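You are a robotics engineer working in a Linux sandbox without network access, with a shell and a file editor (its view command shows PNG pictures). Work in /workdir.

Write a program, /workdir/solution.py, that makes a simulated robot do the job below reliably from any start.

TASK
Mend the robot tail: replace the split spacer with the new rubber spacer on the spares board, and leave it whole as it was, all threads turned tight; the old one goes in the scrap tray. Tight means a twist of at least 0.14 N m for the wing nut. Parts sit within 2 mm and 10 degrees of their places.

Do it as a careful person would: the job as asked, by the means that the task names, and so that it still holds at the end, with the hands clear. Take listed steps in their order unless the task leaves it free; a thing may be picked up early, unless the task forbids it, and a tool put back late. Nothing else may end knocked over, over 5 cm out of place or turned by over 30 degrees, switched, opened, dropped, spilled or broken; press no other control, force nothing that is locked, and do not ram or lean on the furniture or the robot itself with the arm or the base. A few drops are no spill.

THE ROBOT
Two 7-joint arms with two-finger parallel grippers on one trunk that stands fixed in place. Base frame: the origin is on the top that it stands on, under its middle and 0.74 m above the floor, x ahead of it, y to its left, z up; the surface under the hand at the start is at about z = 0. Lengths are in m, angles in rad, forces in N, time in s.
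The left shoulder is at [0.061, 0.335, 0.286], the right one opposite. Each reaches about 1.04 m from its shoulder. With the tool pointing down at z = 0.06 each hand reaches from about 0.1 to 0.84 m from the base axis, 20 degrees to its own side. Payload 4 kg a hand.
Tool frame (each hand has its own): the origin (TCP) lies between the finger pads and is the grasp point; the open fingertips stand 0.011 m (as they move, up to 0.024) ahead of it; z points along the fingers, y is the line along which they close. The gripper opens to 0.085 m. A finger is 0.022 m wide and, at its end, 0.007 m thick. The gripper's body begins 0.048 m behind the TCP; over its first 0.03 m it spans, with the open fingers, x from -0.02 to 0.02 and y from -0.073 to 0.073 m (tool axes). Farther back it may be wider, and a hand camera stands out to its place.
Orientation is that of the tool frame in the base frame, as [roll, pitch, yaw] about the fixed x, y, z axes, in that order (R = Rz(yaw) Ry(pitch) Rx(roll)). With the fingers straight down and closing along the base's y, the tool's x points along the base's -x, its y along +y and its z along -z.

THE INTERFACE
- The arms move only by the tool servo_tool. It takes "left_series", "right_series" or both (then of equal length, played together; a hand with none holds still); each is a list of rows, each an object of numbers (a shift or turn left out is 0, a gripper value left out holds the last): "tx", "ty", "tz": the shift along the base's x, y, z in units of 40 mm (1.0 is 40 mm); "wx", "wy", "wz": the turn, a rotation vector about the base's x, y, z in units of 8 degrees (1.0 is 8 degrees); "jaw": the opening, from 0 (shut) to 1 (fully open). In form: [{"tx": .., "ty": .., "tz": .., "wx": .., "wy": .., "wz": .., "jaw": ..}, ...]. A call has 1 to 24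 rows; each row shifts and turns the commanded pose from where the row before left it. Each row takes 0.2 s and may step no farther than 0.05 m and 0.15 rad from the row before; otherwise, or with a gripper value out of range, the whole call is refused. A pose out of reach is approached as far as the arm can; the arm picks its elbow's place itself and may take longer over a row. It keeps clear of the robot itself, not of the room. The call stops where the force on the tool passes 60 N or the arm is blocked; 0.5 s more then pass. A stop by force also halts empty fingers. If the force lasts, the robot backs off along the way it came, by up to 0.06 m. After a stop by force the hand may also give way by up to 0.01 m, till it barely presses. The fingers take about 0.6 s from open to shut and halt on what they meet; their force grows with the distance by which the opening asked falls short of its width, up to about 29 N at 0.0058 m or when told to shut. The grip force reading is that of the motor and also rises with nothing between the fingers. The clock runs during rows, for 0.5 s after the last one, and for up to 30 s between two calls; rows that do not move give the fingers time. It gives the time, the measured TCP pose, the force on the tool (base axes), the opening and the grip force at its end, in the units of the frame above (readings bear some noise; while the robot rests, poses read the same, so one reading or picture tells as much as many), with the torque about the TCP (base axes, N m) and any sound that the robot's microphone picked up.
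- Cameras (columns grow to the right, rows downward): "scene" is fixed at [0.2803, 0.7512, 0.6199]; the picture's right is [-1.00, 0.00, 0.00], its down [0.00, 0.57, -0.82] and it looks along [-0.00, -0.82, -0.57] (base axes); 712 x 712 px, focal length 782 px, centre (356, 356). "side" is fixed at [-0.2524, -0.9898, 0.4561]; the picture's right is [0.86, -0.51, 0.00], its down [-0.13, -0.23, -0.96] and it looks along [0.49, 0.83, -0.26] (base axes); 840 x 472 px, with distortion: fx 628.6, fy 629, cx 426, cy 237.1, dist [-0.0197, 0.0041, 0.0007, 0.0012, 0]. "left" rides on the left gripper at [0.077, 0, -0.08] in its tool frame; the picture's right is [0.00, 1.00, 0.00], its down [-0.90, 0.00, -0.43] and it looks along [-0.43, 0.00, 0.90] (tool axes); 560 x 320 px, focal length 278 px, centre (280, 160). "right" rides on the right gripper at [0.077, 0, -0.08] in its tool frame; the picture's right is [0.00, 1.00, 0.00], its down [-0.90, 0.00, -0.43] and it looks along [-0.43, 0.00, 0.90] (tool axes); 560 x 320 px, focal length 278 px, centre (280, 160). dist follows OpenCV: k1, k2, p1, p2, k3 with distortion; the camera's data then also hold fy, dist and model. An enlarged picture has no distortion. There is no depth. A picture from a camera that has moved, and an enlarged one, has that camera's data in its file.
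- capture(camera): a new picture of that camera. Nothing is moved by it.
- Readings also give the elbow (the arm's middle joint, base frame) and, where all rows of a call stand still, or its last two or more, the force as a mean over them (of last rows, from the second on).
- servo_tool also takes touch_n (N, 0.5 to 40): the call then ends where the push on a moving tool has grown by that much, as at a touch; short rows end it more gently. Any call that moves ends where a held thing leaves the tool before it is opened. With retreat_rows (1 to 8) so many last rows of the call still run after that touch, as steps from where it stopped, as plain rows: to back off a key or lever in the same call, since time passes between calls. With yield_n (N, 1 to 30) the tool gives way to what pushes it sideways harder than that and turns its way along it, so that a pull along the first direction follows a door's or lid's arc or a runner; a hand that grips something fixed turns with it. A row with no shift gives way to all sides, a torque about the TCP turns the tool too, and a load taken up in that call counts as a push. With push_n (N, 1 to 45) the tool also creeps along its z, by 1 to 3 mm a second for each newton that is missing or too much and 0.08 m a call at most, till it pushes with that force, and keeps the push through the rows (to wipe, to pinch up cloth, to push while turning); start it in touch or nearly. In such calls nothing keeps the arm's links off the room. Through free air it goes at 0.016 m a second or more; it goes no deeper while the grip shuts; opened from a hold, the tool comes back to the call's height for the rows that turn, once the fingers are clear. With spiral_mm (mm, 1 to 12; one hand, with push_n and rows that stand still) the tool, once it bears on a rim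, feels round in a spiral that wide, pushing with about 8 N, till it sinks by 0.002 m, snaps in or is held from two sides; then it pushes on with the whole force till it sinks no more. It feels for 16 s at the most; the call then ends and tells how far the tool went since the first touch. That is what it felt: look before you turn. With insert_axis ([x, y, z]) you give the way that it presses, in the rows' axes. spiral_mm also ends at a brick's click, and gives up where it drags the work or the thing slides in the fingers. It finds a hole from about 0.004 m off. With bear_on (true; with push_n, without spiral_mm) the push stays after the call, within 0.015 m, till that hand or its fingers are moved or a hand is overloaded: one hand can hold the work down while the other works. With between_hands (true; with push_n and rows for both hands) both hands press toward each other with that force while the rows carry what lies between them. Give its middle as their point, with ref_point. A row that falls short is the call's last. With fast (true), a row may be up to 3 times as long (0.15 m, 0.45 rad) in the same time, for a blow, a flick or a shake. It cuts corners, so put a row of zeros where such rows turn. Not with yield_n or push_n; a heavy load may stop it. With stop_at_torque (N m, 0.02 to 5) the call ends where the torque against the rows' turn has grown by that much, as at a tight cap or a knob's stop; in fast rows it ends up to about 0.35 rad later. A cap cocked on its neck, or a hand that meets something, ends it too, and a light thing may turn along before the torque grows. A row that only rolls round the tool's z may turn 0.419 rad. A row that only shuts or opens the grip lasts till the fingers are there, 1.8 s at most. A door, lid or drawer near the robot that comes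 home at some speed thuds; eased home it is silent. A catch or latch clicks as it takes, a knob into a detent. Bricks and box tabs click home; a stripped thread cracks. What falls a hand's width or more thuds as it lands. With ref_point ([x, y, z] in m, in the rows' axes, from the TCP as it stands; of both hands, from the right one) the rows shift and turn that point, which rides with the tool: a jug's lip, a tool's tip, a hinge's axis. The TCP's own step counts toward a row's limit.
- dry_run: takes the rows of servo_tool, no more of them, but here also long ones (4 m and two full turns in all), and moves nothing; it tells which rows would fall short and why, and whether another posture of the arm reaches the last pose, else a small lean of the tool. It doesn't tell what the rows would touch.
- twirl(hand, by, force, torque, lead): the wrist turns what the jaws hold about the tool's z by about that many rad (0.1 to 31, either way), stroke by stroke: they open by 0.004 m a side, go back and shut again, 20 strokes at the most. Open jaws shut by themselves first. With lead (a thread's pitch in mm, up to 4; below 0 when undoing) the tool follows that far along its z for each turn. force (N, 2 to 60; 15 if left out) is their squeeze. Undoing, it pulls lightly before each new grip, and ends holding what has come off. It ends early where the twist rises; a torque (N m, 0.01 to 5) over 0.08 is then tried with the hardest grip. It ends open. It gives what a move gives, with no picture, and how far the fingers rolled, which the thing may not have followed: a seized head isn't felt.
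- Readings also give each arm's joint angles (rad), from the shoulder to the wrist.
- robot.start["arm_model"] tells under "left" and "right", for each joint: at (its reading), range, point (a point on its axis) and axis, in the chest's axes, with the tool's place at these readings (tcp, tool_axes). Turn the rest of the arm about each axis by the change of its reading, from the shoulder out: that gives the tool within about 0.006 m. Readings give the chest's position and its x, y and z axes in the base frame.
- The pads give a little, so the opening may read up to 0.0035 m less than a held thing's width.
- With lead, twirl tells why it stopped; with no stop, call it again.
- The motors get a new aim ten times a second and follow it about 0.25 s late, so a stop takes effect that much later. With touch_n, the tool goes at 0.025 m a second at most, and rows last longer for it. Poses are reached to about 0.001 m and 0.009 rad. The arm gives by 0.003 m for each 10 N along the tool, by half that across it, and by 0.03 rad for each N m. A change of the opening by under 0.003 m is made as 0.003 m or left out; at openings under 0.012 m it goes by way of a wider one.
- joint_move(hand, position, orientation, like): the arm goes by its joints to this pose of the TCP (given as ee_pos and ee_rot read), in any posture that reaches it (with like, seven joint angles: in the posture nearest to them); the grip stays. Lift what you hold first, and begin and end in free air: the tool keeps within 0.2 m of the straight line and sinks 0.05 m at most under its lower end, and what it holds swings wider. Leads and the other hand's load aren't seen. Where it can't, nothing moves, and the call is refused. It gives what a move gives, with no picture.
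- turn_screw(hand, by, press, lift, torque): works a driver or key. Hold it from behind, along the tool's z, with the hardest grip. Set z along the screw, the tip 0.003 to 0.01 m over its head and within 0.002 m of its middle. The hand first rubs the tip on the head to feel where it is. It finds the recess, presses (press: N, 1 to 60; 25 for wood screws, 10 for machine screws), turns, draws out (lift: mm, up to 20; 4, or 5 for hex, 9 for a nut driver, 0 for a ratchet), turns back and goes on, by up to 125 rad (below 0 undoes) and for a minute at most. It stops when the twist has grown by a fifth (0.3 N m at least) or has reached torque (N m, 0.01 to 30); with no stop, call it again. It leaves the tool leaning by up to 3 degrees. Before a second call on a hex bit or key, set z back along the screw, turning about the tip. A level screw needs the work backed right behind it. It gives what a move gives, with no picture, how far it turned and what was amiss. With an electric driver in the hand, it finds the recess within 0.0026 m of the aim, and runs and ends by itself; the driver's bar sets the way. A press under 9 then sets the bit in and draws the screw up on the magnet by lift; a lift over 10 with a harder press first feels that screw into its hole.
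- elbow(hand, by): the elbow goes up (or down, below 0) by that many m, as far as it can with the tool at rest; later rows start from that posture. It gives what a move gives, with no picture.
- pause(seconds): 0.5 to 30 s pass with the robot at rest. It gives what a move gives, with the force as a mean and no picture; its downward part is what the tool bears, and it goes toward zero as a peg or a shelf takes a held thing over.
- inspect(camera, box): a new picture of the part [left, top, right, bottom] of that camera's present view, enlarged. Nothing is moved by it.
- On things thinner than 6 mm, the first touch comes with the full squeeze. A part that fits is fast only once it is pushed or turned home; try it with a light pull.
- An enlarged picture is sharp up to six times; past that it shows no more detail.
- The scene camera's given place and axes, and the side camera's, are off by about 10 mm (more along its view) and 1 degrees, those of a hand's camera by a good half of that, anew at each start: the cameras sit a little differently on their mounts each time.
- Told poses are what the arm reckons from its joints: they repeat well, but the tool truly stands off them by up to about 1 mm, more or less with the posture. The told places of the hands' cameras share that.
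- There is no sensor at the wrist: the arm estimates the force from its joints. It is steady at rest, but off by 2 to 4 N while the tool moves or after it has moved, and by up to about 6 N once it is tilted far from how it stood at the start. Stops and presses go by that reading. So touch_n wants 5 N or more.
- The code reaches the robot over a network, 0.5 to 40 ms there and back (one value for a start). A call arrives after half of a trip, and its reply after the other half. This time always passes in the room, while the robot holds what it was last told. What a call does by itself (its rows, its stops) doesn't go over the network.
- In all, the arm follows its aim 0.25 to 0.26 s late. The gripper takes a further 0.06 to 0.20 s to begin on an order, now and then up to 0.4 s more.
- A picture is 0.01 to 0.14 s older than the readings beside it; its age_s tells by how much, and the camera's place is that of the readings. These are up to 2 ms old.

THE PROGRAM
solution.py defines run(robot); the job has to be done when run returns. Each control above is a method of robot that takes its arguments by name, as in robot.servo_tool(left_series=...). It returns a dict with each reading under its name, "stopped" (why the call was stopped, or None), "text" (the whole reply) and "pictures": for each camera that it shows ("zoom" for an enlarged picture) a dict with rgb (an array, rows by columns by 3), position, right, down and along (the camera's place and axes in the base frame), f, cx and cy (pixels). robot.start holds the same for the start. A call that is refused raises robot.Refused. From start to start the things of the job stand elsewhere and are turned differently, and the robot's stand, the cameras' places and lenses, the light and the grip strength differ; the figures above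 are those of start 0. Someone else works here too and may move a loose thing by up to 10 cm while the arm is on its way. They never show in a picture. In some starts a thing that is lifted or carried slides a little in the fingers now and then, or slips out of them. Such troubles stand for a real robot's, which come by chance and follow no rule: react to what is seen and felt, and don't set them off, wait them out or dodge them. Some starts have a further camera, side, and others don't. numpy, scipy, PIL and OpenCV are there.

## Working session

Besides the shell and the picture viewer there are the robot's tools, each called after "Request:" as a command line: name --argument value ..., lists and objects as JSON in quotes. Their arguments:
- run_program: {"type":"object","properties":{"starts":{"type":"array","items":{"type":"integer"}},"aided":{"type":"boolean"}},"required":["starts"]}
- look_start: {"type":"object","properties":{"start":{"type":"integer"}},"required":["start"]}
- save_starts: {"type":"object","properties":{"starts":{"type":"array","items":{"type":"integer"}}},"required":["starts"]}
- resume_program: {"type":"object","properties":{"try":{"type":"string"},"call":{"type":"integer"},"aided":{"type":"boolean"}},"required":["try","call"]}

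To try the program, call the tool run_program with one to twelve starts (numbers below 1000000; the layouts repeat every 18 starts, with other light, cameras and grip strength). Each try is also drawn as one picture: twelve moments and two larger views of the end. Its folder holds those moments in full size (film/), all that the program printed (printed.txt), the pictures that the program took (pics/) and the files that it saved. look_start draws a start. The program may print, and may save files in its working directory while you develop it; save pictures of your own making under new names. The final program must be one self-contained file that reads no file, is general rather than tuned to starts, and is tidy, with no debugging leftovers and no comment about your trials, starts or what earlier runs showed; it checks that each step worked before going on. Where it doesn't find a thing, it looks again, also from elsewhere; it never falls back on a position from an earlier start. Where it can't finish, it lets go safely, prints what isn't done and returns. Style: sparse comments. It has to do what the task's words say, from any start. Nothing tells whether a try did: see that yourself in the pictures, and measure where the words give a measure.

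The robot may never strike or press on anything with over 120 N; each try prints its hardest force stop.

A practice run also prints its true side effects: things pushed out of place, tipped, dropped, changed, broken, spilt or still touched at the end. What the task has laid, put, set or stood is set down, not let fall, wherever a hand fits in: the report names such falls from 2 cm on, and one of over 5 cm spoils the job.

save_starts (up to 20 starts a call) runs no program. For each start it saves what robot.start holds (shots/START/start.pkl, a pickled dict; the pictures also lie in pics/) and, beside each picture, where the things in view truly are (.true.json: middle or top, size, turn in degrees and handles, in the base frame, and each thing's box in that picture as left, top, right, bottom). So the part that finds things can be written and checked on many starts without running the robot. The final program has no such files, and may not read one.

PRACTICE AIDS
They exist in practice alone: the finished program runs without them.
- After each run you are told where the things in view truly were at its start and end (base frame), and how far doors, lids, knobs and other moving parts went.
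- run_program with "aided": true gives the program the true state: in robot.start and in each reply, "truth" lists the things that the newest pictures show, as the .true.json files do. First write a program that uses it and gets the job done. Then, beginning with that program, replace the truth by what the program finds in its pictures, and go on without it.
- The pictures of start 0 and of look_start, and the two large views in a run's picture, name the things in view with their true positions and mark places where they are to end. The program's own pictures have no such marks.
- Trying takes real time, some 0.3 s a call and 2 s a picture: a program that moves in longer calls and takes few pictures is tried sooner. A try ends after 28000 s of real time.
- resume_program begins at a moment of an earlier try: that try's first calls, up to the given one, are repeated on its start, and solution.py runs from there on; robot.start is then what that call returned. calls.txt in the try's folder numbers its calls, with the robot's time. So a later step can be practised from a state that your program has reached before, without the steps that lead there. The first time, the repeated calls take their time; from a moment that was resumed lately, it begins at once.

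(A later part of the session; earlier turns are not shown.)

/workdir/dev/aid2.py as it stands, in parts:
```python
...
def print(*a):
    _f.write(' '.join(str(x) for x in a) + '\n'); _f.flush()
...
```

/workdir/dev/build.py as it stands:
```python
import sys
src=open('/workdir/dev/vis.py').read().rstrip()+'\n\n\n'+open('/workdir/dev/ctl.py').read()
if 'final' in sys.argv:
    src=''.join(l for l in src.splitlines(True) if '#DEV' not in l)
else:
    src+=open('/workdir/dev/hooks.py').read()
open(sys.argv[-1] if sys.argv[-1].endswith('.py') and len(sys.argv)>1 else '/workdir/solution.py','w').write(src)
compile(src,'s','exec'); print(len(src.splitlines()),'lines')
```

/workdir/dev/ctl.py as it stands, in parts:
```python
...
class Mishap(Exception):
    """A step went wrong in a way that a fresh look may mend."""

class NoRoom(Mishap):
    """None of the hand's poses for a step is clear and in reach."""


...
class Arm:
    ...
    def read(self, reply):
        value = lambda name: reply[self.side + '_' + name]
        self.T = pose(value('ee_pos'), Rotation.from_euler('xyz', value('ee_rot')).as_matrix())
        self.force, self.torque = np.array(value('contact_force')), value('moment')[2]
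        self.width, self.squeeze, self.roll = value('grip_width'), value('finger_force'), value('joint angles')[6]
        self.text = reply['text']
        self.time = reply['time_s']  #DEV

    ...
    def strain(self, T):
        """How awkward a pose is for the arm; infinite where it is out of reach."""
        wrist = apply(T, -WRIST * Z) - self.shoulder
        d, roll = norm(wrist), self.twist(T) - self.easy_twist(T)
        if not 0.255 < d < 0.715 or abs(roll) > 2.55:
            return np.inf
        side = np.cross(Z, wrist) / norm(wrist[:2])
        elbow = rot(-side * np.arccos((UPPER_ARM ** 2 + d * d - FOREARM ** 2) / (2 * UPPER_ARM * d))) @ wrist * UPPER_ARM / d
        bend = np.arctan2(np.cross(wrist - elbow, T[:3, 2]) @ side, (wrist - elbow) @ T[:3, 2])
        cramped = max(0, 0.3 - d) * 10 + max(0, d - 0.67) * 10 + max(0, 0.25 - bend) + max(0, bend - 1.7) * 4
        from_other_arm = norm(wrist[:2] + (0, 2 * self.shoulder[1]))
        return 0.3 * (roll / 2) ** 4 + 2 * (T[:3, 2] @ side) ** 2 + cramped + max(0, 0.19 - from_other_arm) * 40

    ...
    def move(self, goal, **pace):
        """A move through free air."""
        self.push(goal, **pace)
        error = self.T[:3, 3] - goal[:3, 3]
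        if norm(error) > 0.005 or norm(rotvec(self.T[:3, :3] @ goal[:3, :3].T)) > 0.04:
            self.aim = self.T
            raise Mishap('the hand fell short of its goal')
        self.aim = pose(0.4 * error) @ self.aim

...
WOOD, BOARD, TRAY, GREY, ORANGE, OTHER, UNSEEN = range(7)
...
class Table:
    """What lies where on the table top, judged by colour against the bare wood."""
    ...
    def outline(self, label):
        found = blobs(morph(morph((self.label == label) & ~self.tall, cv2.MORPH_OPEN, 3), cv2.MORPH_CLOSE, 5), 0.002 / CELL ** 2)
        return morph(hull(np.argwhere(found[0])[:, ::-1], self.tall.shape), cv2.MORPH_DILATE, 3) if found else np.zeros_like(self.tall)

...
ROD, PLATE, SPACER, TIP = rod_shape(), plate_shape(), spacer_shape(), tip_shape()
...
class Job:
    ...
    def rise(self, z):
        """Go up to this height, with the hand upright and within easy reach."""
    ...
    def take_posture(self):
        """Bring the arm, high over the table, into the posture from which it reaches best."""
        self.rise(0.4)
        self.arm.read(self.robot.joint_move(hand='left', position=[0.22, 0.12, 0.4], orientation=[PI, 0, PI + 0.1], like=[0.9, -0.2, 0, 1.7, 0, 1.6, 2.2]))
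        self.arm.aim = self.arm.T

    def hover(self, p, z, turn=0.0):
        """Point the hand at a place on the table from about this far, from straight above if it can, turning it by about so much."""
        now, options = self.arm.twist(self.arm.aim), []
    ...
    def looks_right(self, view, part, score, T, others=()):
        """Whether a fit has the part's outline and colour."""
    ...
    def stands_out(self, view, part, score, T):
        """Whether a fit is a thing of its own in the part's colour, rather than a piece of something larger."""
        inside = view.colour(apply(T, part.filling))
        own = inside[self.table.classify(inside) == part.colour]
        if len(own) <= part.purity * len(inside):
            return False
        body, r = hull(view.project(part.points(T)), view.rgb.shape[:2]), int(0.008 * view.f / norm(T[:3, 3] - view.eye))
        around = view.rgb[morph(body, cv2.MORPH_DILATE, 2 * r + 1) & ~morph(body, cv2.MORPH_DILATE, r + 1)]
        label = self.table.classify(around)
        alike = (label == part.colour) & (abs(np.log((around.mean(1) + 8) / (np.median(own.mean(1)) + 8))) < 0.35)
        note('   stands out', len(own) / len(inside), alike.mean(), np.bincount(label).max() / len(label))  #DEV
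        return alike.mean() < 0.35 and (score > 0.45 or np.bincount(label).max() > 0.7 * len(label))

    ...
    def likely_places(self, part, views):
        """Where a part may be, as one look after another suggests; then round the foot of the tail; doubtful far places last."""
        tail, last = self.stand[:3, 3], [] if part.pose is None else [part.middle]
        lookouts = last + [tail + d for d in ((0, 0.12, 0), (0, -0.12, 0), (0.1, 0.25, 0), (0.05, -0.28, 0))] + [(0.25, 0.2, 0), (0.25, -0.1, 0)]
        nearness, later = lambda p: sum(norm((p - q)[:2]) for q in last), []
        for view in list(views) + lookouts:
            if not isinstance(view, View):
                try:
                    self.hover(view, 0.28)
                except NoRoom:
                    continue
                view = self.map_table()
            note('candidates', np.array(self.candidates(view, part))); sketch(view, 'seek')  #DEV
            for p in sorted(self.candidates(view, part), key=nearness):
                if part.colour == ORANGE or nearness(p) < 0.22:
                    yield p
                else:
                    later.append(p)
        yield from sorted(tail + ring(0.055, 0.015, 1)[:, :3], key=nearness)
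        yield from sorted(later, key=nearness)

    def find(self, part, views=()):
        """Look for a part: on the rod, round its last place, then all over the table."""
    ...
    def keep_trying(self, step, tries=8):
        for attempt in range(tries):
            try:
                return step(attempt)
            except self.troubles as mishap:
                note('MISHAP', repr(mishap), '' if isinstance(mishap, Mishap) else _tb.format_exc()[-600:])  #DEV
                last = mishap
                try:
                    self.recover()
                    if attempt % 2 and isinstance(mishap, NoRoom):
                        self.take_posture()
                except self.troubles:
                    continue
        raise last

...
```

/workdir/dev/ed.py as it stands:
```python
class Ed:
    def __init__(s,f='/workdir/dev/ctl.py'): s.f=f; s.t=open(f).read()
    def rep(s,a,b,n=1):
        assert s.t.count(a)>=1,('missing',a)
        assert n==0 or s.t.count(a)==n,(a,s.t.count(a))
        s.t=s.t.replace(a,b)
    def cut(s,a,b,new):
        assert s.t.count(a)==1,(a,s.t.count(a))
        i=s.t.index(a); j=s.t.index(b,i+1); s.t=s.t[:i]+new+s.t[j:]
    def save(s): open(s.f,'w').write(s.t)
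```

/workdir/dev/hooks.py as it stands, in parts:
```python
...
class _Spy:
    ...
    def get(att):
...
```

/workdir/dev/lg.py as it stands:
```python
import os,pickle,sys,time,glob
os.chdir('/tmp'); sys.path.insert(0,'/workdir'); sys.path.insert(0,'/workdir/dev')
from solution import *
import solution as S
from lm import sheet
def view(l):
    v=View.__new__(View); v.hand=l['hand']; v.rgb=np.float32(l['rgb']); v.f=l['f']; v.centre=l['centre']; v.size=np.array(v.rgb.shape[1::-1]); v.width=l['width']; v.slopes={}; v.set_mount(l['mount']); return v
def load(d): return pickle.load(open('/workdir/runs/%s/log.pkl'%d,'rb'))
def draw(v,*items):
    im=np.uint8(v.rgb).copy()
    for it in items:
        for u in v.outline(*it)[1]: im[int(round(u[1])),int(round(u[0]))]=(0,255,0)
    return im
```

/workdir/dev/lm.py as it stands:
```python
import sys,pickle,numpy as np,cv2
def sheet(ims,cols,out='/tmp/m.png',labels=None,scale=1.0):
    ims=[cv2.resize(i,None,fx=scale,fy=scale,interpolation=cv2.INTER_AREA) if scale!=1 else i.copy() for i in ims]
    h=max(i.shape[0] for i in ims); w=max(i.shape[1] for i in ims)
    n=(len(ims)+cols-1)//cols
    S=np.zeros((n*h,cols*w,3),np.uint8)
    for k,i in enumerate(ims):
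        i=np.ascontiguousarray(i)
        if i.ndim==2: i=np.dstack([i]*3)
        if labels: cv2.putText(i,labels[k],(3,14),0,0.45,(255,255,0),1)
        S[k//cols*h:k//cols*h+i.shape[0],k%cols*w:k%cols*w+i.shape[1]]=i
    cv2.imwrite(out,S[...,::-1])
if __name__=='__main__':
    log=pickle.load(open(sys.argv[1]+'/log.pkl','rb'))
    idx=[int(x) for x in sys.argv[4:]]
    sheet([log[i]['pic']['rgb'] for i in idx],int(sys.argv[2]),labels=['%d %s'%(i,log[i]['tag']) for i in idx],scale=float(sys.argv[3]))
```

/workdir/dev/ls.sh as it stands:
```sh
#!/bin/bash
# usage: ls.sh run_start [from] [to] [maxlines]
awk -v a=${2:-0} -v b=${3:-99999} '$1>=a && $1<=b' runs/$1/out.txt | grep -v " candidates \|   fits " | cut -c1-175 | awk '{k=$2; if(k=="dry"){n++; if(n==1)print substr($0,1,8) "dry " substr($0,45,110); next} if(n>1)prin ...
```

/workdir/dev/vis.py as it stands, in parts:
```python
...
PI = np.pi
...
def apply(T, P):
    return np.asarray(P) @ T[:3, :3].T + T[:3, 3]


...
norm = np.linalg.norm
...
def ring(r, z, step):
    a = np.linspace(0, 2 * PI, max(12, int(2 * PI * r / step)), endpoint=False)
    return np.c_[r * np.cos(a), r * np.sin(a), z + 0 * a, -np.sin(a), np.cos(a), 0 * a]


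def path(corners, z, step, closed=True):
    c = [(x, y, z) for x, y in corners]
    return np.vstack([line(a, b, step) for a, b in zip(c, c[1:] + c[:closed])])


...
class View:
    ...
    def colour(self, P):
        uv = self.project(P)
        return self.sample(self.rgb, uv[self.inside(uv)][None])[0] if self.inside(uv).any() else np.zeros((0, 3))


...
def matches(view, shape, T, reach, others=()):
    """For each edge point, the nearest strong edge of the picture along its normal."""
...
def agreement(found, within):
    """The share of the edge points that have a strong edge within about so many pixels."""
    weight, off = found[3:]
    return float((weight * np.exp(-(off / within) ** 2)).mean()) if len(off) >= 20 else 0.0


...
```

```bash
cd /workdir; bash dev/ls.sh 027_start2010 545 640 30; echo; bash dev/ls.sh 027_start1011 228 325 24 | cut -c1-260; echo; bash dev/ls.sh 027_start3010 327 485 20| cut -c1-200; echo; bash dev/ls.sh 027_start2012 708 950 24| cut -c1-200
```

```text
  546 fit top spacer True 0.7026 0.8996 [0.2468,0.0556,0.2139] [-0.5558,0.0519] 143.7 err [-2.2,-0.4,-1.1] yaw -96.0 tilt 0
  546 hold top spacer [-0.0008,0.0002,0.0012] [-0.1733,0.5176,0.0]
  546 stand 0.8373 [-0.0003,-0.0004] -126.2
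  546 rod 0.8058 [-0.0,0.0]
  556 slid top spacer 0.0144 [-2.5,2.9,-1.0]
  564 slid top spacer 0.0031 [-1.0,1.6,-2.1]
  567 fit top spacer False 0.4478 0.8117 [0.2749,0.035,0.1246] [0.3047,-0.1339] 143.8 err [-1.0,-0.0,-0.4] yaw -94.0 tilt 9
  569 stand 0.7467 [-0.0001,0.0004] -126.2
  569 fit top spacer True 0.6074 0.7843 [0.2747,0.0352,0.1253] [7.3485,-4.8171] -126.2 err [-0.6,-0.2,0.2] yaw -94.0 tilt 9
  569 MISHAP Mishap('the top spacer did not end in its place') 
  573 stand 0.6954 [-0.0002,-0.0001] -126.2
  573 fit top spacer True 0.6158 0.7913 [0.2747,0.0351,0.1257] [7.3967,-4.7804] -126.2 err [-0.7,-0.3,0.7] yaw -94.0 tilt 9
  578 fit top spacer True 0.7731 0.8339 [0.2749,0.0352,0.1259] [7.5214,-5.1378] -126.2 err [-0.4,-0.2,0.8] yaw -94.0 tilt 9
  586 gripped top spacer 0.032 18.2 [0.0003,-0.0,0.0001] [-2.4,2.7,1.5]
  589 drawn False [-2.2,1.6,0.2] row's line, as far along as the tool got
  591 MISHAP Mishap('the top spacer sticks on the rod') 
  600 stand 0.7816 [0.0003,-0.0004] -126.3
  600 fit top spacer True 0.6482 0.7976 [0.2749,0.0349,0.1218] [0.3129,-0.3899] -126.3 err [-1.1,-0.1,-0.2] yaw -97.0 tilt 0
  600 === bring top segment put_on
  606 fit top segment True 0.8466 0 [0.1395,0.0473,0.0004] [-0.0622,-0.2431] -120.4 err [-0.8,0.6,0.4] yaw -120.0 tilt 0
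  615 gripped top segment 0.0316 32 [-0.0003,-0.0001,0.0002] [-1.5,0.6,1.6]
  622 fit top segment True 0.7146 0 [0.2956,0.064,0.2145] [0.1522,0.281] -126.3 err [-0.2,0.8,0.6] yaw -126.0 tilt 0
  622 hold top segment [-0.0002,0.0002,0.0] [0.0222,-0.0927,-0.0557]
  622 stand 0.8977 [0.0004,0.0003] -126.3
  622 rod 0.7996 [0.0004,0.0003]
  629 slid top segment 0.0008 [-0.7,2.1,1.8]
  632 fit top segment True 0.8098 0.0227 [0.2756,0.0349,0.1318] [-0.053,0.0509] -126.2 err [-1.3,-0.3,0.8] yaw -126.0 tilt 0
  632 === bring wing nut put_on
  637 fit wing nut True 0.67 0 [0.1561,-0.0278,-0.0004] [0.3049,-0.9127] 167.1 err [-0.9,1.0,-1.3] yaw -13.0 tilt 0

  229 gripped tip 0.018 40.8 [0.0006,0.0001,-0.0] [-0.6,0.9,0.4]
  231   dry  4 (row 4: the arm would meet the robot's body; short by 0.006 m and 0.035 rad; another posture of the arm rea
   ... 6 dry
  233    ELBOW [0.3449,0.634,0.226] [0.2837,0.1362,0.1836] [2.835,-0.939,-1.728]
  239    ELBOW [0.346,0.6271,0.2011] [0.2821,0.1362,0.183] [3.133,-0.993,-2.093]
  240    ELBOW [0.3521,0.6219,0.2041] [0.2766,0.1273,0.183] [3.131,-0.993,-2.091]
  241    ELBOW [0.3129,0.6351,0.143] [0.2769,0.1273,0.0714] [3.131,-0.995,-2.089]
  243 fit tip True 0.8238 0.7054 [0.2685,0.1134,0.0521] [0.4208,-0.0837] 59.83 err [0.6,1.4,2.1] yaw 58.0 tilt 0
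  243 hold tip [0.0008,0.0002,-0.002] [0.1153,0.1102,-0.0]
  243    ELBOW [0.3131,0.6399,0.155] [0.2759,0.1264,0.0623] [3.131,-0.995,-2.089]
  244    ELBOW [0.303,0.6429,0.144] [0.2761,0.1259,0.0222] [3.135,-1.0,-2.092]
  247 set down tip -0.0001 [0.1,0.7,1.7]
  247    ELBOW [0.3039,0.6431,0.147] [0.276,0.126,0.0222] [3.135,-0.993,-2.094]
  248    ELBOW [0.3201,0.6469,0.1892] [0.2757,0.1264,0.0777] [3.136,-0.991,-2.096]
  250 fit tip True 0.8012 0.7106 [0.267,0.1129,0.0014] [-0.0591,0.0743] 59.9 err [-0.0,0.9,1.4] yaw 59.0 tilt 0
  250    ELBOW [0.3212,0.6471,0.193] [0.2757,0.1264,0.083] [3.135,-0.993,-2.094]
  257 fit tip True 0.7844 0.9055 [0.2667,0.1124,0.0011] [0.1344,-0.1676] 59.9 err [-0.3,0.3,1.1] yaw 59.0 tilt 0
  267 gripped tip 0.0177 40.5 [0.0013,-0.0007,-0.0011] [-1.7,-0.2,-0.3]
  276 fit tip True 0.7924 0.8261 [0.3079,0.084,0.05] [0.251,0.2356] 135.2 err [0.0,1.1,1.0] yaw 59.0 tilt 0
  276 hold tip [-0.0003,0.0001,0.0] [0.2212,0.0246,-0.0]
  280 set down tip 0.0007 [-0.3,0.8,0.4]
  282 fit tip True 0.7525 0.9142 [0.3091,0.0842,0.0007] [0.0645,-0.0718] 135.7 err [0.2,0.2,0.7] yaw 59.0 tilt 0
  282 === RECOVERED
  284 fit tip True 0.7509 0.9083 [0.3094,0.0843,0.0004] [0.1142,-0.1092] 135.7 err [0.4,0.3,0.4] yaw 59.0 tilt 0

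  327 === DROP top segment r 0.025 pitch 0 [([-0.089, -0.319, 0.008], 180)]
  329 stand 0.7751 [0.0001,0.0001] 179.7
  329 fit top segment False 0.3399 0.5723 [0.2046,-0.0768,0.1306] [0.166,5.2741] -90.11 err [6.6,-7.5,25.2] yaw 180.0 tilt 0
  334   dry  3 (row 3: the arm would meet the robot's body; short by 0.075 m and 0.0 rad; no clear posture reaches the las
   ... 14 dry
  338 fit top segment False 0.2227 0 [0.0453,0.0101,0.0164] [13.5558,-55.659] 14.2 err [-145.1,78.8,-22.6] yaw 180.0 tilt 0
  364 fit top segment True 0.6452 0 [0.1651,-0.1149,0.0337] [-0.2909,-56.9828] 3.852 err [-27.6,-47.5,-6.8] yaw 180.0 tilt 0
  364    stands out 0.9898 0.4076 0.5887
  368 fit top segment True 0.4692 0 [0.1516,-0.1174,0.03] [57.2752,-0.5756] 88.64 err [-38.3,-36.8,-8.9] yaw 180.0 tilt 0
  368    stands out 0.8331 0.3962 0.5906
  374 fit top segment True 0.5478 0 [0.1656,-0.0948,0.0367] [-56.9514,0.3294] -84.5 err [-39.9,-24.5,-4.5] yaw 180.0 tilt 0
  374    stands out 0.9683 0.4666 0.5799
  380 fit top segment False 0.195 0 [0.2104,-0.1349,0.0315] [13.9869,55.5417] 166.8 err [9.0,-50.9,-8.2] yaw 180.0 tilt 0
  385 fit top segment True 0.6656 0 [0.1369,-0.0488,0.0189] [57.2801,-0.3888] 90.54 err [-53.2,31.4,-21.1] yaw 180.0 tilt 0
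  391 fit top segment False 0.2056 0 [0.2396,-0.1115,0.0056] [-23.6645,-11.8744] 76.77 err [39.7,-32.2,-21.2] yaw 180.0 tilt 0
  398 fit top segment True 0.5749 0 [0.2007,-0.0071,0.017] [-0.2847,-57.1842] 1.659 err [8.4,60.1,-22.6] yaw 180.0 tilt 0
  403 fit top segment True 0.5438 0 [0.2392,-0.111,0.03] [-0.2545,-57.2529] -1.457 err [46.9,-44.1,-8.8] yaw 180.0 tilt 0
  403    stands out 0.9516 0.326 0.6261
  403 === bring top segment lay_aside
  420 fetched top segment 0

  708 === DROP wing nut r 0.004 pitch 0 [([0.085, -0.217, 0.008], 0)]
  710 stand 0.7147 [0.0004,0.0] -152.1
  710 fit wing nut False 0.121 0 [0.3557,0.0098,0.1559] [-0.4341,-0.8313] -82.62 err [-84.3,218.7,155.0] yaw -32.0 tilt 0
  710 fit wing nut False 0.1436 0.0196 [0.3652,-0.0028,0.1476] [1.6998,-0.3846] -133 err [-74.6,206.1,146.7] yaw -32.0 tilt 0
  723 fit wing nut False 0.2872 0 [0.3227,-0.1448,0.0123] [-11.8005,55.1135] -165.5 err [-118.8,71.1,3.0] yaw -32.0 tilt 0
  728 fit wing nut True 0.4823 0 [0.2827,-0.176,0.0117] [-53.5477,-19.5777] -69.06 err [-163.9,30.6,3.0] yaw -32.0 tilt 0
  732 fit wing nut True 0.493 0 [0.2853,-0.1975,0.0114] [-53.3652,-20.6049] -68.16 err [-161.3,8.9,3.0] yaw -32.0 tilt 0
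  738 fit wing nut False 0.2622 0 [0.2848,-0.1998,0.012] [-55.1363,-13.244] -74.57 err [-162.0,7.6,3.0] yaw -32.0 tilt 0
  758 fit wing nut False 0.2109 0 [0.2903,-0.1403,0.0114] [14.4084,-55.3582] 15.45 err [-147.9,61.8,3.0] yaw -32.0 tilt 0
  774 fit wing nut True 0.3147 0 [0.3086,-0.1528,0.014] [-29.046,47.1497] -152.9 err [-135.0,62.0,4.2] yaw -32.0 tilt 0
  780 fit wing nut False 0.2961 0 [0.2828,-0.1612,0.0146] [-14.0812,44.9328] -160.2 err [-159.0,53.4,2.5] yaw -32.0 tilt 0
  788 fit wing nut True 0.6979 0 [0.3599,-0.0395,0.0245] [21.7308,-40.2834] 27.65 err [-77.5,164.5,12.2] yaw -32.0 tilt 0
  788    stands out 0.9048 0.5357 0.5376
  795 fit wing nut True 0.8544 0 [0.3568,-0.0413,0.0234] [25.9913,-48.4858] 32.04 err [-80.0,161.7,13.4] yaw -32.0 tilt 0
  795    stands out 0.9048 0.5215 0.5235
  802 fit wing nut True 0.9025 0 [0.4024,-0.017,0.024] [25.935,-48.5154] 32.68 err [-34.4,186.0,14.0] yaw -32.0 tilt 0
  802    stands out 0.8889 0.4677 0.5319
  810 fit wing nut True 0.9382 0 [0.3287,-0.0318,0.0224] [-49.5685,-26.2984] -61.53 err [-117.4,173.9,13.0] yaw -32.0 tilt 0
  810    stands out 0.9603 0.4459 0.4897
  819 fit wing nut True 0.4978 0 [0.3965,0.0224,0.0217] [49.7588,27.8063] 120.3 err [-37.4,234.9,13.0] yaw -32.0 tilt 0
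  819    stands out 0.877 0.4849 0.5115
  829 fit wing nut True 0.7693 0 [0.3175,-0.0162,0.0251] [-38.3059,-21.054] -62.71 err [-127.2,190.2,12.5] yaw -32.0 tilt 0
  829    stands out 0.9246 0.4632 0.5437
  840 fit wing nut True 0.679 0 [0.3914,0.036,0.0245] [40.1932,21.5844] 117.7 err [-43.6,247.7,12.2] yaw -32.0 tilt 0
```

```bash
cd /workdir; awk '$1>284 && $1<335' runs/027_start1011/out.txt | cut -c1-330 | head -12; cat > dev/t27.py <<'EOF'
from lg import *
class R:
    start=pickle.load(open('/workdir/shots/0/start.pkl','rb')); Refused=KeyError
j=Job(R); P={p.name:p for p in j.parts}
S.note=lambda *a: last.append(a); S.sketch=lambda *a: None
names = {'tip': 'tail tip', 'wing nut': 'wing nut', 'split spacer': 'split spacer'}
rows=[]
for d in sorted(glob.glob('/workdir/runs/02[3467]_*')):
    L=pickle.load(open(d+'/log.pkl','rb'))
    j.table=Table([view(l) for l in L if l['tag']=='seek'][:1])
    for i,l in enumerate(L):
        if l['tag'] not in P: continue
        p=P[l['tag']]; T=l['items'][0]; last=[]
        if p.colour==ORANGE: continue
        c=apply(T,p.shape.middle+(X*0.0065 if p.period==2*PI else 0))
        if c[2]>0.05 or l['hand'][2,3]<0.11: continue
        v=view(l)
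        name=names.get(p.name,'tail segment' if p.period else 'rubber spacer')
        ts=[t for t in l['truth'] or [] if t['name']==name and 'centre' in t and (t['centre'][2]<0.05 and norm(np.array(t['centre'][:2])-l['stand'][:2,3])>0.02)]
        err=min([norm(c-t['centre']) for t in ts]+[1])
        oth=[(PLATE,l['stand'])]
        f=matches(v,p.shape,T,2.5,oth); sc=agreement(f,1.2)
        S._S['truth']=None
        if not j.looks_right(v,p,sc,T): continue
        last=[]; ok=j.stands_out(v,p,sc,T)
        vis=len(f[0])/max(1,len(v.outline(p.shape,T)[0]))
        ins=v.colour(apply(T,p.filling)).mean(1)/j.table.light
        if not len(ins): continue
        rows.append((err<0.012,ok,d[-13:],int(l['t']),p.name,sc,vis,len(f[0]),np.median(ins),np.percentile(ins,85),last[0][2] if last else -1,norm(c[:2]-l['stand'][:2,3]),int(np.degrees(np.arccos(T[2,2]*.9999)))))
pickle.dump(rows,open('/tmp/rows.pkl','wb'))
for r in sorted(rows,key=lambda r:(r[0],r[4])):
    if r[11]<0.085 and (r[0] or r[1] or 0<=r[10]<0.42) or r[0]!=r[1]: print(*['%.2f'%x if isinstance(x,(float,np.floating)) else x for x in r])
print(len(rows))
EOF
cd dev; timeout 550 python3 t27.py
```

```text
  294 gripped tip 0.0177 40.9 [-0.0003,0.0001,0.0001] [-1.1,0.6,1.1]
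  298    >> ['left hand out of reach, approached as far as the arm can: row 5 (row 5: joint 1 at its end (1 is at the shoulder); short by 0.013 m and 0.087 rad)']
  300 MISHAP Mishap('the hand fell short of its goal') 
  303    >> ['left hand out of reach, approached as far as the arm can: row 2 (row 2: joint 1 at its end (1 is at the shoulder); short by 0.013 m and 0.122 rad)']
  304 MISHAP Mishap('the hand fell short of its goal') 
  305    >> ['left hand out of reach, approached as far as the arm can: row 2 (row 2: joint 1 at its end (1 is at the shoulder); short by 0.01 m and 0.122 rad)']
  306 MISHAP Mishap('the hand fell short of its goal') 
  308    >> ['left hand out of reach, approached as far as the arm can: row 2 (row 2: joint 1 at its end (1 is at the shoulder); short by 0.004 m and 0.07 rad)']
  309 MISHAP Mishap('the hand fell short of its goal') 
  310    >> ['left hand out of reach, approached as far as the arm can: row 2 (row 2: joint 1 at its end (1 is at the shoulder); short by 0.007 m and 0.122 rad)']
  311 MISHAP Mishap('the hand fell short of its goal') 
  313    >> ['left hand out of reach, approached as far as the arm can: row 2 (row 2: joint 1 at its end (1 is at the shoulder); short by 0.007 m and 0.122 rad)']
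False True 024_start3004 340 top segment 0.58 1.00 225 1.18 1.28 0.02 0.08 91
False False 027_start3011 1022 top segment 0.46 1.00 197 0.52 0.55 0.37 0.05 96
False True 027_start3011 1270 top segment 0.53 1.00 191 0.31 0.32 0.32 0.05 98
False False 027_start3011 1706 top segment 0.48 1.00 202 0.29 0.30 0.35 0.05 98
False True 023_start2006 449 wing nut 0.42 1.00 269 0.87 1.04 0.00 0.17 1
False True 024_start2006 761 wing nut 0.46 1.00 209 1.13 1.15 0.16 0.23 92
False True 027_start2012 1452 wing nut 0.50 1.00 237 0.76 1.25 0.15 0.28 98
False True 027_start2013 1278 wing nut 0.51 1.00 210 0.78 1.17 0.00 0.19 90
True True 023_start3001 424 top segment 0.52 0.87 199 1.13 1.27 0.05 0.06 90
True True 023_start3002 841 top segment 0.91 1.00 240 1.10 1.16 0.00 0.08 0
True True 024_start3003 350 top segment 0.51 1.00 221 0.90 1.06 0.00 0.08 90
True True 024_start3003 662 top segment 0.90 1.00 240 1.08 1.13 0.00 0.08 0
True True 024_start3003 763 top segment 0.89 1.00 241 1.05 1.16 0.00 0.08 0
True True 024_start3004 476 top segment 0.88 1.00 228 1.26 1.32 0.00 0.08 29
True True 024_start3004 694 top segment 0.95 0.91 217 1.45 1.51 0.00 0.06 0
True True 027_start3011 595 top segment 0.88 1.00 242 1.24 1.32 0.00 0.08 0
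True True 023_start2005 328 wing nut 0.49 1.00 273 0.63 0.68 0.11 0.07 8
True True 023_start2007 331 wing nut 0.50 1.00 269 1.05 1.64 0.00 0.08 5
True True 024_start2005 458 wing nut 0.49 1.00 197 0.57 0.70 0.00 0.08 127
True True 024_start2005 990 wing nut 0.54 1.00 261 0.74 1.12 0.00 0.07 1
True False 027_start2011 570 wing nut 0.41 1.00 249 1.03 1.44 0.00 0.16 90
True True 027_start2012 425 wing nut 0.67 1.00 263 0.77 1.43 0.00 0.07 1
True True 027_start2012 450 wing nut 0.66 1.00 267 0.65 1.33 0.00 0.07 1
True True 027_start2013 309 wing nut 0.62 1.00 194 0.69 0.83 0.00 0.08 128
True True 027_start2013 485 wing nut 0.58 1.00 264 0.69 1.15 0.00 0.08 1
True True 027_start2013 771 wing nut 0.37 0.99 181 0.79 1.02 0.10 0.08 97
True True 027_start2013 1111 wing nut 0.50 0.99 196 0.69 0.89 0.07 0.08 92
323
```

```bash
cd /workdir; python3 - <<'EOF'
import glob,re,numpy as np
T=[];F=[]
for f in sorted(glob.glob('runs/02[4-7]_*/out.txt')):
    L=open(f).read().split('\n')
    for a,b in zip(L,L[1:]):
        if 'stands out' in b and ' err ' in a:
            e=np.linalg.norm(eval(re.search(r'err (\[.*?\])',a).group(1)))
            pur,alike,dom=map(float,b.split()[-3:]); m=re.search(r'fit (.*) True ([0-9.]+)',a)
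            (T if e<12 else F).append((alike,pur,dom,float(m.group(2)),m.group(1),f[5:18],a.split()[0],round(e)))
print(len(T),len(F))
for r in sorted(T)[-10:]: print('T',r)
for r in sorted(F)[:40]: print('F',r)
EOF
```

```text
282 129
T (0.0001, 0.8571, 0.7169, 0.5112, 'wing nut', '026_start2009', '822', 2)
T (0.0003, 1.0, 0.9985, 0.792, 'top segment', '024_start3001', '597', 0)
T (0.0009, 0.877, 0.7086, 0.4918, 'wing nut', '027_start2012', '558', 1)
T (0.0119, 0.5238, 0.9852, 0.3795, 'wing nut', '024_start2007', '640', 1)
T (0.0265, 0.2857, 0.8812, 0.4362, 'wing nut', '024_start2006', '523', 9)
T (0.0746, 0.8889, 0.824, 0.4992, 'wing nut', '027_start2013', '1111', 2)
T (0.0954, 0.8532, 0.8527, 0.5297, 'wing nut', '027_start2013', '771', 1)
T (0.1191, 0.9946, 0.8749, 0.4535, 'top segment', '026_start3005', '406', 12)
T (0.1924, 0.9803, 0.5776, 0.5422, 'top segment', '024_start3001', '555', 11)
T (0.2252, 0.8889, 0.7667, 0.4909, 'wing nut', '026_start2009', '626', 0)
F (0.0, 0.7302, 1.0, 0.5088, 'wing nut', '027_start2013', '1279', 21)
F (0.0152, 1.0, 0.8431, 0.8146, 'top segment', '024_start3003', '543', 12)
F (0.0206, 0.9623, 0.9775, 0.5793, 'top segment', '024_start3004', '340', 17)
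F (0.036, 0.9599, 0.9581, 0.6623, 'top segment', '026_start3005', '378', 13)
F (0.0507, 0.7897, 0.4778, 0.3111, 'wing nut', '027_start2011', '510', 338)
F (0.0762, 0.7222, 0.4351, 0.3423, 'wing nut', '024_start2005', '452', 69)
F (0.0799, 0.6984, 0.3581, 0.4409, 'wing nut', '024_start2005', '331', 143)
F (0.0884, 0.627, 0.4997, 0.414, 'wing nut', '026_start2009', '595', 161)
F (0.0994, 0.5119, 0.4307, 0.346, 'wing nut', '026_start2006', '349', 317)
F (0.0998, 0.5595, 0.418, 0.3042, 'wing nut', '024_start2006', '850', 433)
F (0.1043, 0.5198, 0.4299, 0.336, 'wing nut', '024_start2006', '1048', 431)
F (0.1369, 0.8214, 0.4592, 0.3623, 'wing nut', '027_start2012', '1447', 511)
F (0.1381, 0.5754, 0.4495, 0.4474, 'wing nut', '027_start2012', '1485', 515)
F (0.1396, 0.5754, 0.4475, 0.4858, 'wing nut', '027_start2012', '1498', 510)
F (0.1431, 0.8095, 0.4456, 0.3372, 'wing nut', '024_start2006', '1636', 434)
F (0.1471, 0.5754, 0.4433, 0.4995, 'wing nut', '027_start2012', '1453', 510)
F (0.1485, 0.7698, 0.4139, 0.5152, 'wing nut', '027_start2013', '982', 393)
F (0.1664, 0.7897, 0.4446, 0.5279, 'wing nut', '024_start2006', '353', 293)
F (0.1685, 0.6746, 0.8309, 0.4634, 'wing nut', '024_start2006', '762', 272)
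F (0.1898, 1.0, 0.6179, 0.5675, 'top segment', '027_start3011', '1050', 259)
F (0.2257, 0.8695, 0.5652, 0.6525, 'top segment', '027_start3010', '527', 54)
F (0.2663, 1.0, 0.5817, 0.9658, 'wing nut', '027_start2012', '849', 251)
F (0.2807, 1.0, 0.5768, 0.9545, 'wing nut', '027_start2012', '947', 250)
F (0.2859, 0.9963, 0.6308, 0.7572, 'top segment', '027_start3011', '884', 53)
F (0.286, 1.0, 0.5673, 0.9569, 'wing nut', '027_start2012', '1041', 247)
F (0.2864, 0.9982, 0.6021, 0.6303, 'top segment', '027_start3010', '466', 62)
F (0.2887, 0.9988, 0.6332, 0.7843, 'top segment', '027_start3011', '1410', 51)
F (0.2905, 1.0, 0.5769, 0.9523, 'wing nut', '027_start2012', '1206', 249)
F (0.3003, 0.9808, 0.6573, 0.5197, 'top segment', '027_start3010', '767', 52)
F (0.301, 1.0, 0.5782, 0.9006, 'wing nut', '027_start2012', '1117', 247)
F (0.3039, 1.0, 0.5783, 0.9529, 'wing nut', '027_start2012', '1284', 247)
F (0.3065, 0.9791, 0.5776, 0.5031, 'top segment', '027_start3011', '1139', 53)
F (0.3132, 0.9821, 0.5867, 0.5424, 'top segment', '027_start3010', '630', 65)
F (0.3147, 0.9779, 0.5896, 0.5008, 'top segment', '027_start3010', '680', 65)
F (0.3214, 1.0, 0.5291, 0.5206, 'top segment', '027_start3011', '1271', 47)
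F (0.326, 0.9516, 0.6261, 0.5438, 'top segment', '027_start3010', '403', 65)
F (0.332, 0.875, 0.5737, 0.4778, 'top segment', '027_start3010', '581', 63)
F (0.3429, 0.8559, 0.6431, 0.4858, 'top segment', '027_start3010', '842', 62)
F (0.3515, 1.0, 0.4917, 0.6596, 'top segment', '027_start3011', '1552', 53)
F (0.3547, 0.9988, 0.4919, 0.4774, 'top segment', '027_start3011', '1706', 48)
```

```bash
cd /workdir; cp dev/ctl.py dev/ctl_027.py; cat > /tmp/e.py <<'EOF'
import sys; sys.path.insert(0,'/workdir/dev')
from ed import Ed
e=Ed()
e.rep('''class NoRoom(Mishap):
    """None''','''class OutOfReach(Mishap):
    """The arm can't get somewhere from the posture that it is in."""


class NoRoom(OutOfReach):
    """None''')
e.rep('''raise Mishap('the hand fell short of its goal')''','''raise OutOfReach('the hand fell short of its goal')''')
e.rep('''isinstance(mishap, NoRoom):''','''isinstance(mishap, OutOfReach):''')
e.rep('''        self.rise(0.4)
        self.arm.read(self.robot.joint_move''','''        try:
            self.rise(0.4)
        except OutOfReach:
            if self.arm.T[2, 3] < 0.3:
                raise
        self.arm.read(self.robot.joint_move''')
e.rep('''        return 0.3 * (roll / 2) ** 4 + 2 * (T[:3, 2] @ side) ** 2 + cramped''','''        aslant = abs(T[:3, 2] @ side)
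        return 0.3 * (roll / 2) ** 4 + 2 * aslant ** 2 + 25 * max(0, aslant - 0.5) ** 2 + cramped''')
e.rep('''        if len(own) <= part.purity * len(inside):
            return False''','''        in_sight = len(view.outline(part.shape, T, [(PLATE, self.stand)])[0]) > 0.7 * len(view.outline(part.shape, T)[0])
        if len(own) <= part.purity * len(inside) or not in_sight:
            return False''')
e.rep('''        return alike.mean() < 0.35 and (score > 0.45 or np.bincount(label).max() > 0.7 * len(label))''',
'''        if np.bincount(label).max() > 0.7 * len(label):
            return alike.mean() < 0.35
        return alike.mean() < 0.13 and score > 0.45''')
e.rep('''as one look after another suggests; then round the foot of the tail; doubtful far places last."""''','''as one look after another suggests; then doubtful far places; last, round the foot of the tail."""''')
e.rep('''        yield from sorted(tail + ring(0.055, 0.015, 1)[:, :3], key=nearness)
        yield from sorted(later, key=nearness)
''','''        yield from sorted(later, key=nearness)
        yield from sorted(tail + ring(0.055, 0.015, 1)[:, :3], key=nearness)
''')
e.save()
EOF
python3 /tmp/e.py; python3 dev/build.py; sed -n '/def stands_out/,/def floors/p' dev/ctl.py; grep -E "candidates|fit new" runs/027_start4010/out.txt | awk '$1>122 && $1<160' | cut -c1-150
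```

```text
1728 lines
    def stands_out(self, view, part, score, T):
        """Whether a fit is a thing of its own in the part's colour, rather than a piece of something larger."""
        inside = view.colour(apply(T, part.filling))
        own = inside[self.table.classify(inside) == part.colour]
        in_sight = len(view.outline(part.shape, T, [(PLATE, self.stand)])[0]) > 0.7 * len(view.outline(part.shape, T)[0])
        if len(own) <= part.purity * len(inside) or not in_sight:
            return False
        body, r = hull(view.project(part.points(T)), view.rgb.shape[:2]), int(0.008 * view.f / norm(T[:3, 3] - view.eye))
        around = view.rgb[morph(body, cv2.MORPH_DILATE, 2 * r + 1) & ~morph(body, cv2.MORPH_DILATE, r + 1)]
        label = self.table.classify(around)
        alike = (label == part.colour) & (abs(np.log((around.mean(1) + 8) / (np.median(own.mean(1)) + 8))) < 0.35)
        note('   stands out', len(own) / len(inside), alike.mean(), np.bincount(label).max() / len(label))  #DEV
        if np.bincount(label).max() > 0.7 * len(label):
            return alike.mean() < 0.35
        return alike.mean() < 0.13 and score > 0.45

    def fit(self, view, part, guesses, span, sigma, others=(), afresh=False):
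        """The part's best fit in a picture, or None."""
        groups = [list(group) for _, group in groupby(guesses, lambda T: round(T[2, 2], 1))]
        fits = [locate(view, part.shape, group, span, part.leeway(sigma), others, keep=min(6, 2 + len(group) // 4)) for group in groups]
        worth = lambda fit: fit[0] - 20 * min(0.006, abs(part.bottom(fit[1]) - self.floors(part, fit[1])).min())
        score, T = max(fits, key=worth)
        if afresh:
            score, T = max((score, T), locate(view, part.shape, part.poses_near(T, view.eye), 0.003, part.leeway(sigma), others, keep=6), key=worth)
        gap, sight = part.bottom(T) - self.floors(part, T).max(), view.eye - apply(T, part.shape.middle)
        if T[2, 2] < 0.3 and gap < 0.012:
            T = pose(sight * -gap / sight[2]) @ T
        return T if self.looks_right(view, part, score, T, others) and (not afresh or self.stands_out(view, part, score, T)) else None

    def floors(self, part, T):
  125 candidates [[0.0421,0.2745,0.01]]
  126 candidates []
  129 candidates []
  132 candidates []
  137 candidates []
  141 candidates []
  144 candidates []
  149 fit new spacer False 0.4071 0 [0.3689,0.0579,-0.0034] [-1.8549,0.673] 0.0097 err [14.7,50.0,-47.4] yaw -152.0 tilt 0
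  153 fit new spacer False 0.1731 0 [0.3834,0.0226,0.0121] [-36.8793,-23.7947] -58.32 err [26.2,12.5,-33.7] yaw -152.0 tilt 0
```

```bash
cd /workdir; ls; ls dev; wc -l dev/*.py solution.py; ls runs | tail -30
```

```text
dev
pics
runs
shots
solution.py
start0
aid1.py
aid2.py
base.py
build.py
ctl.py
ctl_022.py
ctl_023.py
ctl_024b.py
ctl_025.py
ctl_026.py
ctl_027.py
ed.py
hooks.py
lg.py
lm.py
ls.sh
mont.py
p.sh
t1.py
t10.py
t11.py
t12.py
t13.py
t14.py
t15.py
t16.py
t17.py
t18.py
t19.py
t2.py
t20.py
t21.py
t22.py
t23.py
t24.py
t25.py
t26.py
t27.py
t3.py
t4.py
t5.py
t6.py
t7.py
t8.py
t9.py
vis.py
   196 dev/aid1.py
   176 dev/aid2.py
    66 dev/base.py
     8 dev/build.py
  1304 dev/ctl.py
  1140 dev/ctl_022.py
  1219 dev/ctl_023.py
  1264 dev/ctl_024b.py
  1274 dev/ctl_025.py
  1285 dev/ctl_026.py
  1292 dev/ctl_027.py
    10 dev/ed.py
    98 dev/hooks.py
    13 dev/lg.py
    16 dev/lm.py
    17 dev/mont.py
    48 dev/t1.py
     8 dev/t10.py
    21 dev/t11.py
    49 dev/t12.py
    35 dev/t13.py
    11 dev/t14.py
    31 dev/t15.py
     8 dev/t16.py
    15 dev/t17.py
    43 dev/t18.py
    16 dev/t19.py
    21 dev/t2.py
    24 dev/t20.py
    19 dev/t21.py
    31 dev/t22.py
    25 dev/t23.py
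    28 dev/t24.py
    21 dev/t25.py
    25 dev/t26.py
    33 dev/t27.py
    31 dev/t3.py
    54 dev/t4.py
    27 dev/t5.py
    19 dev/t6.py
    30 dev/t7.py
    14 dev/t8.py
    15 dev/t9.py
   324 dev/vis.py
  1728 solution.py
 12132 total
025_start5012
025_start5013
025_start5014
025_start5015
025_start5016
025_start5017
025_start5018
025_start5019
025_start5020
025_start5021
026_start1005
026_start1006
026_start1007
026_start1008
026_start1009
026_start2006
026_start2009
026_start2010
026_start3005
026_start4002
027_start1009
027_start1010
027_start1011
027_start2010
027_start2011
027_start2012
027_start2013
027_start3010
027_start3011
027_start4010
```

```bash
cd /workdir; cat dev/build.py; cat dev/hooks.py
```

```text
import sys
src=open('/workdir/dev/vis.py').read().rstrip()+'\n\n\n'+open('/workdir/dev/ctl.py').read()
if 'final' in sys.argv:
    src=''.join(l for l in src.splitlines(True) if '#DEV' not in l)
else:
    src+=open('/workdir/dev/hooks.py').read()
open(sys.argv[-1] if sys.argv[-1].endswith('.py') and len(sys.argv)>1 else '/workdir/solution.py','w').write(src)
compile(src,'s','exec'); print(len(src.splitlines()),'lines')


# ---- dev hooks
import pickle as _pk, traceback as _tb, os as _os
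_out = open('out.txt', 'w'); _S = {'n': 0, 'job': None, 'truth': None, 'log': []}
_os.makedirs('sk', exist_ok=True)
def _fmt(x):
    if isinstance(x, (float, np.floating)): return '%.4g' % round(float(x), 4)
    if isinstance(x, (np.ndarray, tuple)): return str(np.round(np.array(x, float), 4).tolist()).replace(' ', '')
    return str(x).replace('\n', ' ')
def note(*a):
    _out.write('%5.0f %s\n' % (_S['job'].arm.time, ' '.join(_fmt(x) for x in a))); _out.flush()
def truth(part, T):
    names = {'tip': 'tail tip', 'wing nut': 'wing nut', 'split spacer': 'split spacer'}
    name = names.get(part.name, 'tail segment' if part.period else 'rubber spacer')
    c = apply(T, part.shape.middle + (X * 0.0065 if name == 'tail segment' else 0))
    ts = [t for t in _S['truth'] or [] if t['name'] == name and 'centre' in t]
    if not ts: return ''
    t = min(ts, key=lambda t: norm(c - t['centre']))
    return 'err %s yaw %s tilt %s' % (_fmt(np.round((c - t['centre']) * 1000, 1)), t['yaw'], t['tilt'])
def sketch(view, tag, *items):
    im = np.clip(view.rgb, 0, 255).astype(np.uint8).copy()
    for it in items:
        for u in view.outline(*it)[1]: im[int(round(u[1])), int(round(u[0]))] = (0, 255, 0)
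    _S['n'] += 1
    cv2.imwrite('sk_%03d_t%d_%s.jpg' % (_S['n'], _S['job'].arm.time, tag.replace(' ', '')), im[..., ::-1], [cv2.IMWRITE_JPEG_QUALITY, 88])
    _S['log'].append(dict(tag=tag, t=_S['job'].arm.time, rgb=np.uint8(view.rgb), hand=view.hand, mount=inv(view.hand) @ view.camera, f=view.f, centre=view.centre, width=view.width,
                          items=[it[1] for it in items], truth=_S['truth'], stand=_S['job'].stand))
class _Spy:
    def __init__(s, r): s._r = r
    def __getattr__(s, k):
        f = getattr(s._r, k)
        if k in ('start', 'Refused'): return f
        def g(**kw):
            o = f(**kw)
            if k in ('capture', 'inspect'): _S['truth'] = o.get('truth')
            if k == 'dry_run' and 'fall short' in o['text']: note('   dry', o['text'][:150])
            if k != 'dry_run':
                ex = [l for l in o['text'].split('\n') if l.startswith(('heard', 'left hand', 'right hand'))]
                if ex: note('   >>', ex)
                if 'left_elbow' in o and o['left_elbow'][2] < 0.33 and k != 'inspect': note('   ELBOW', np.array(o['left_elbow']), np.array(o['left_ee_pos']), np.array(o['left_ee_rot']))
                if o.get('stopped') and 'as was asked' not in o['stopped']: note('   STOP', o['stopped'])
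            return o
        return g
_init = Job.__init__
def _init2(s, r): _init(s, r); _S['job'] = s
Job.__init__ = _init2
_run = run
def run(robot):
    try:
        _run(_Spy(robot)); note('END')
    except BaseException:
        note('CRASH', _tb.format_exc()[-900:])
    finally:
        _pk.dump(_S['log'], open('log.pkl', 'wb'))
        j = _S['job']
        if j.table is not None and j.stand is not None:
            pal = np.array([(190, 160, 120), (100, 160, 120), (200, 30, 30), (170, 170, 180), (250, 120, 0), (120, 0, 160), (0, 0, 0)], np.uint8)
            im = np.hstack([pal[j.table.label], np.dstack([np.uint8(np.sqrt(j.terrain() / 0.28) * 255)] * 3)])
            cv2.imwrite('map.png', im[..., ::-1])
import re as _re
_START = int((_re.findall(r'start(\d+)', _os.getcwd()) or [0])[-1])
def _drop(j, part, k):
    rng = np.random.default_rng(_START * 10 + k)
    a, r = rng.uniform(-PI, PI), rng.choice([0.004, 0.012, 0.025, 0.035, 0.05])
    p = j.stand[:3, 3] + (r * np.cos(a), r * np.sin(a), rng.uniform(0.225, 0.24))
    pitch = 0
    if k % 2 and part is not j.tip and _START % 1000 < 10:
        p, pitch = j.stand[:3, 3] + (-0.03, 0.1, 0.1), 1.2
    def get(att):
        if not j.held:
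            if att: j.find(part)
            j.take(part, [])
        if pitch:
            G = j.choose([(0, hand_pose(p + d, t, pitch * 0.98)) for t in TURNS for d in (0, np.array([0, -0.2, 0]))], j.terrain() + 0.03, 0.04)
            j.travel(G)
        else:
            j.travel(hand_pose(p, j.arm.easy_twist(hand_pose(p, 0)) + rng.uniform(-1, 1)))
    j.keep_trying(get)
    j.release(); j.arm.read(j.robot.pause(seconds=2.5))
    j.robot.capture(camera='scene')
    names = {'tip': 'tail tip', 'wing nut': 'wing nut'}
    t = [t for t in _S['truth'] or [] if t['name'] == names.get(part.name, 'tail segment' if part.period else 'rubber spacer') and t['centre'][2] < 0.035 + 0.2 * (not part.disc)]
    note('=== DROP', part.name, 'r', r, 'pitch', pitch, [(np.round(np.array(u['centre']) - j.stand[:3, 3], 3).tolist(), u['tilt']) for u in t])
    part.pose = j.arm.T @ j.in_hand
    j.keep_trying(lambda a: j.find(part), 2)
    j.bring(part, j.lay_aside, lambda p: not p.on_tail and p.pose[2, 2] > 0.99)
    note('=== RECOVERED')
_steps = Job.steps
def _steps2(j):
    s = _steps(j)
    if _START == 2010: return s
    if 1000 <= _START < 2000: return s[:2] + [('drop', partial(_drop, j, j.tip, k)) for k in range(5)]
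    if 2000 <= _START < 3000: return s[:3] + [('drop', partial(_drop, j, j.nut, k)) for k in range(4)]
    if 3000 <= _START < 4000: return s[:4] + [('drop', partial(_drop, j, j.upper, k)) for k in range(5)]
    if 4000 <= _START < 5000: return s[:1] + [('drop', partial(_drop, j, j.new, k)) for k in range(8)]
    return s
Job.steps = _steps2
```

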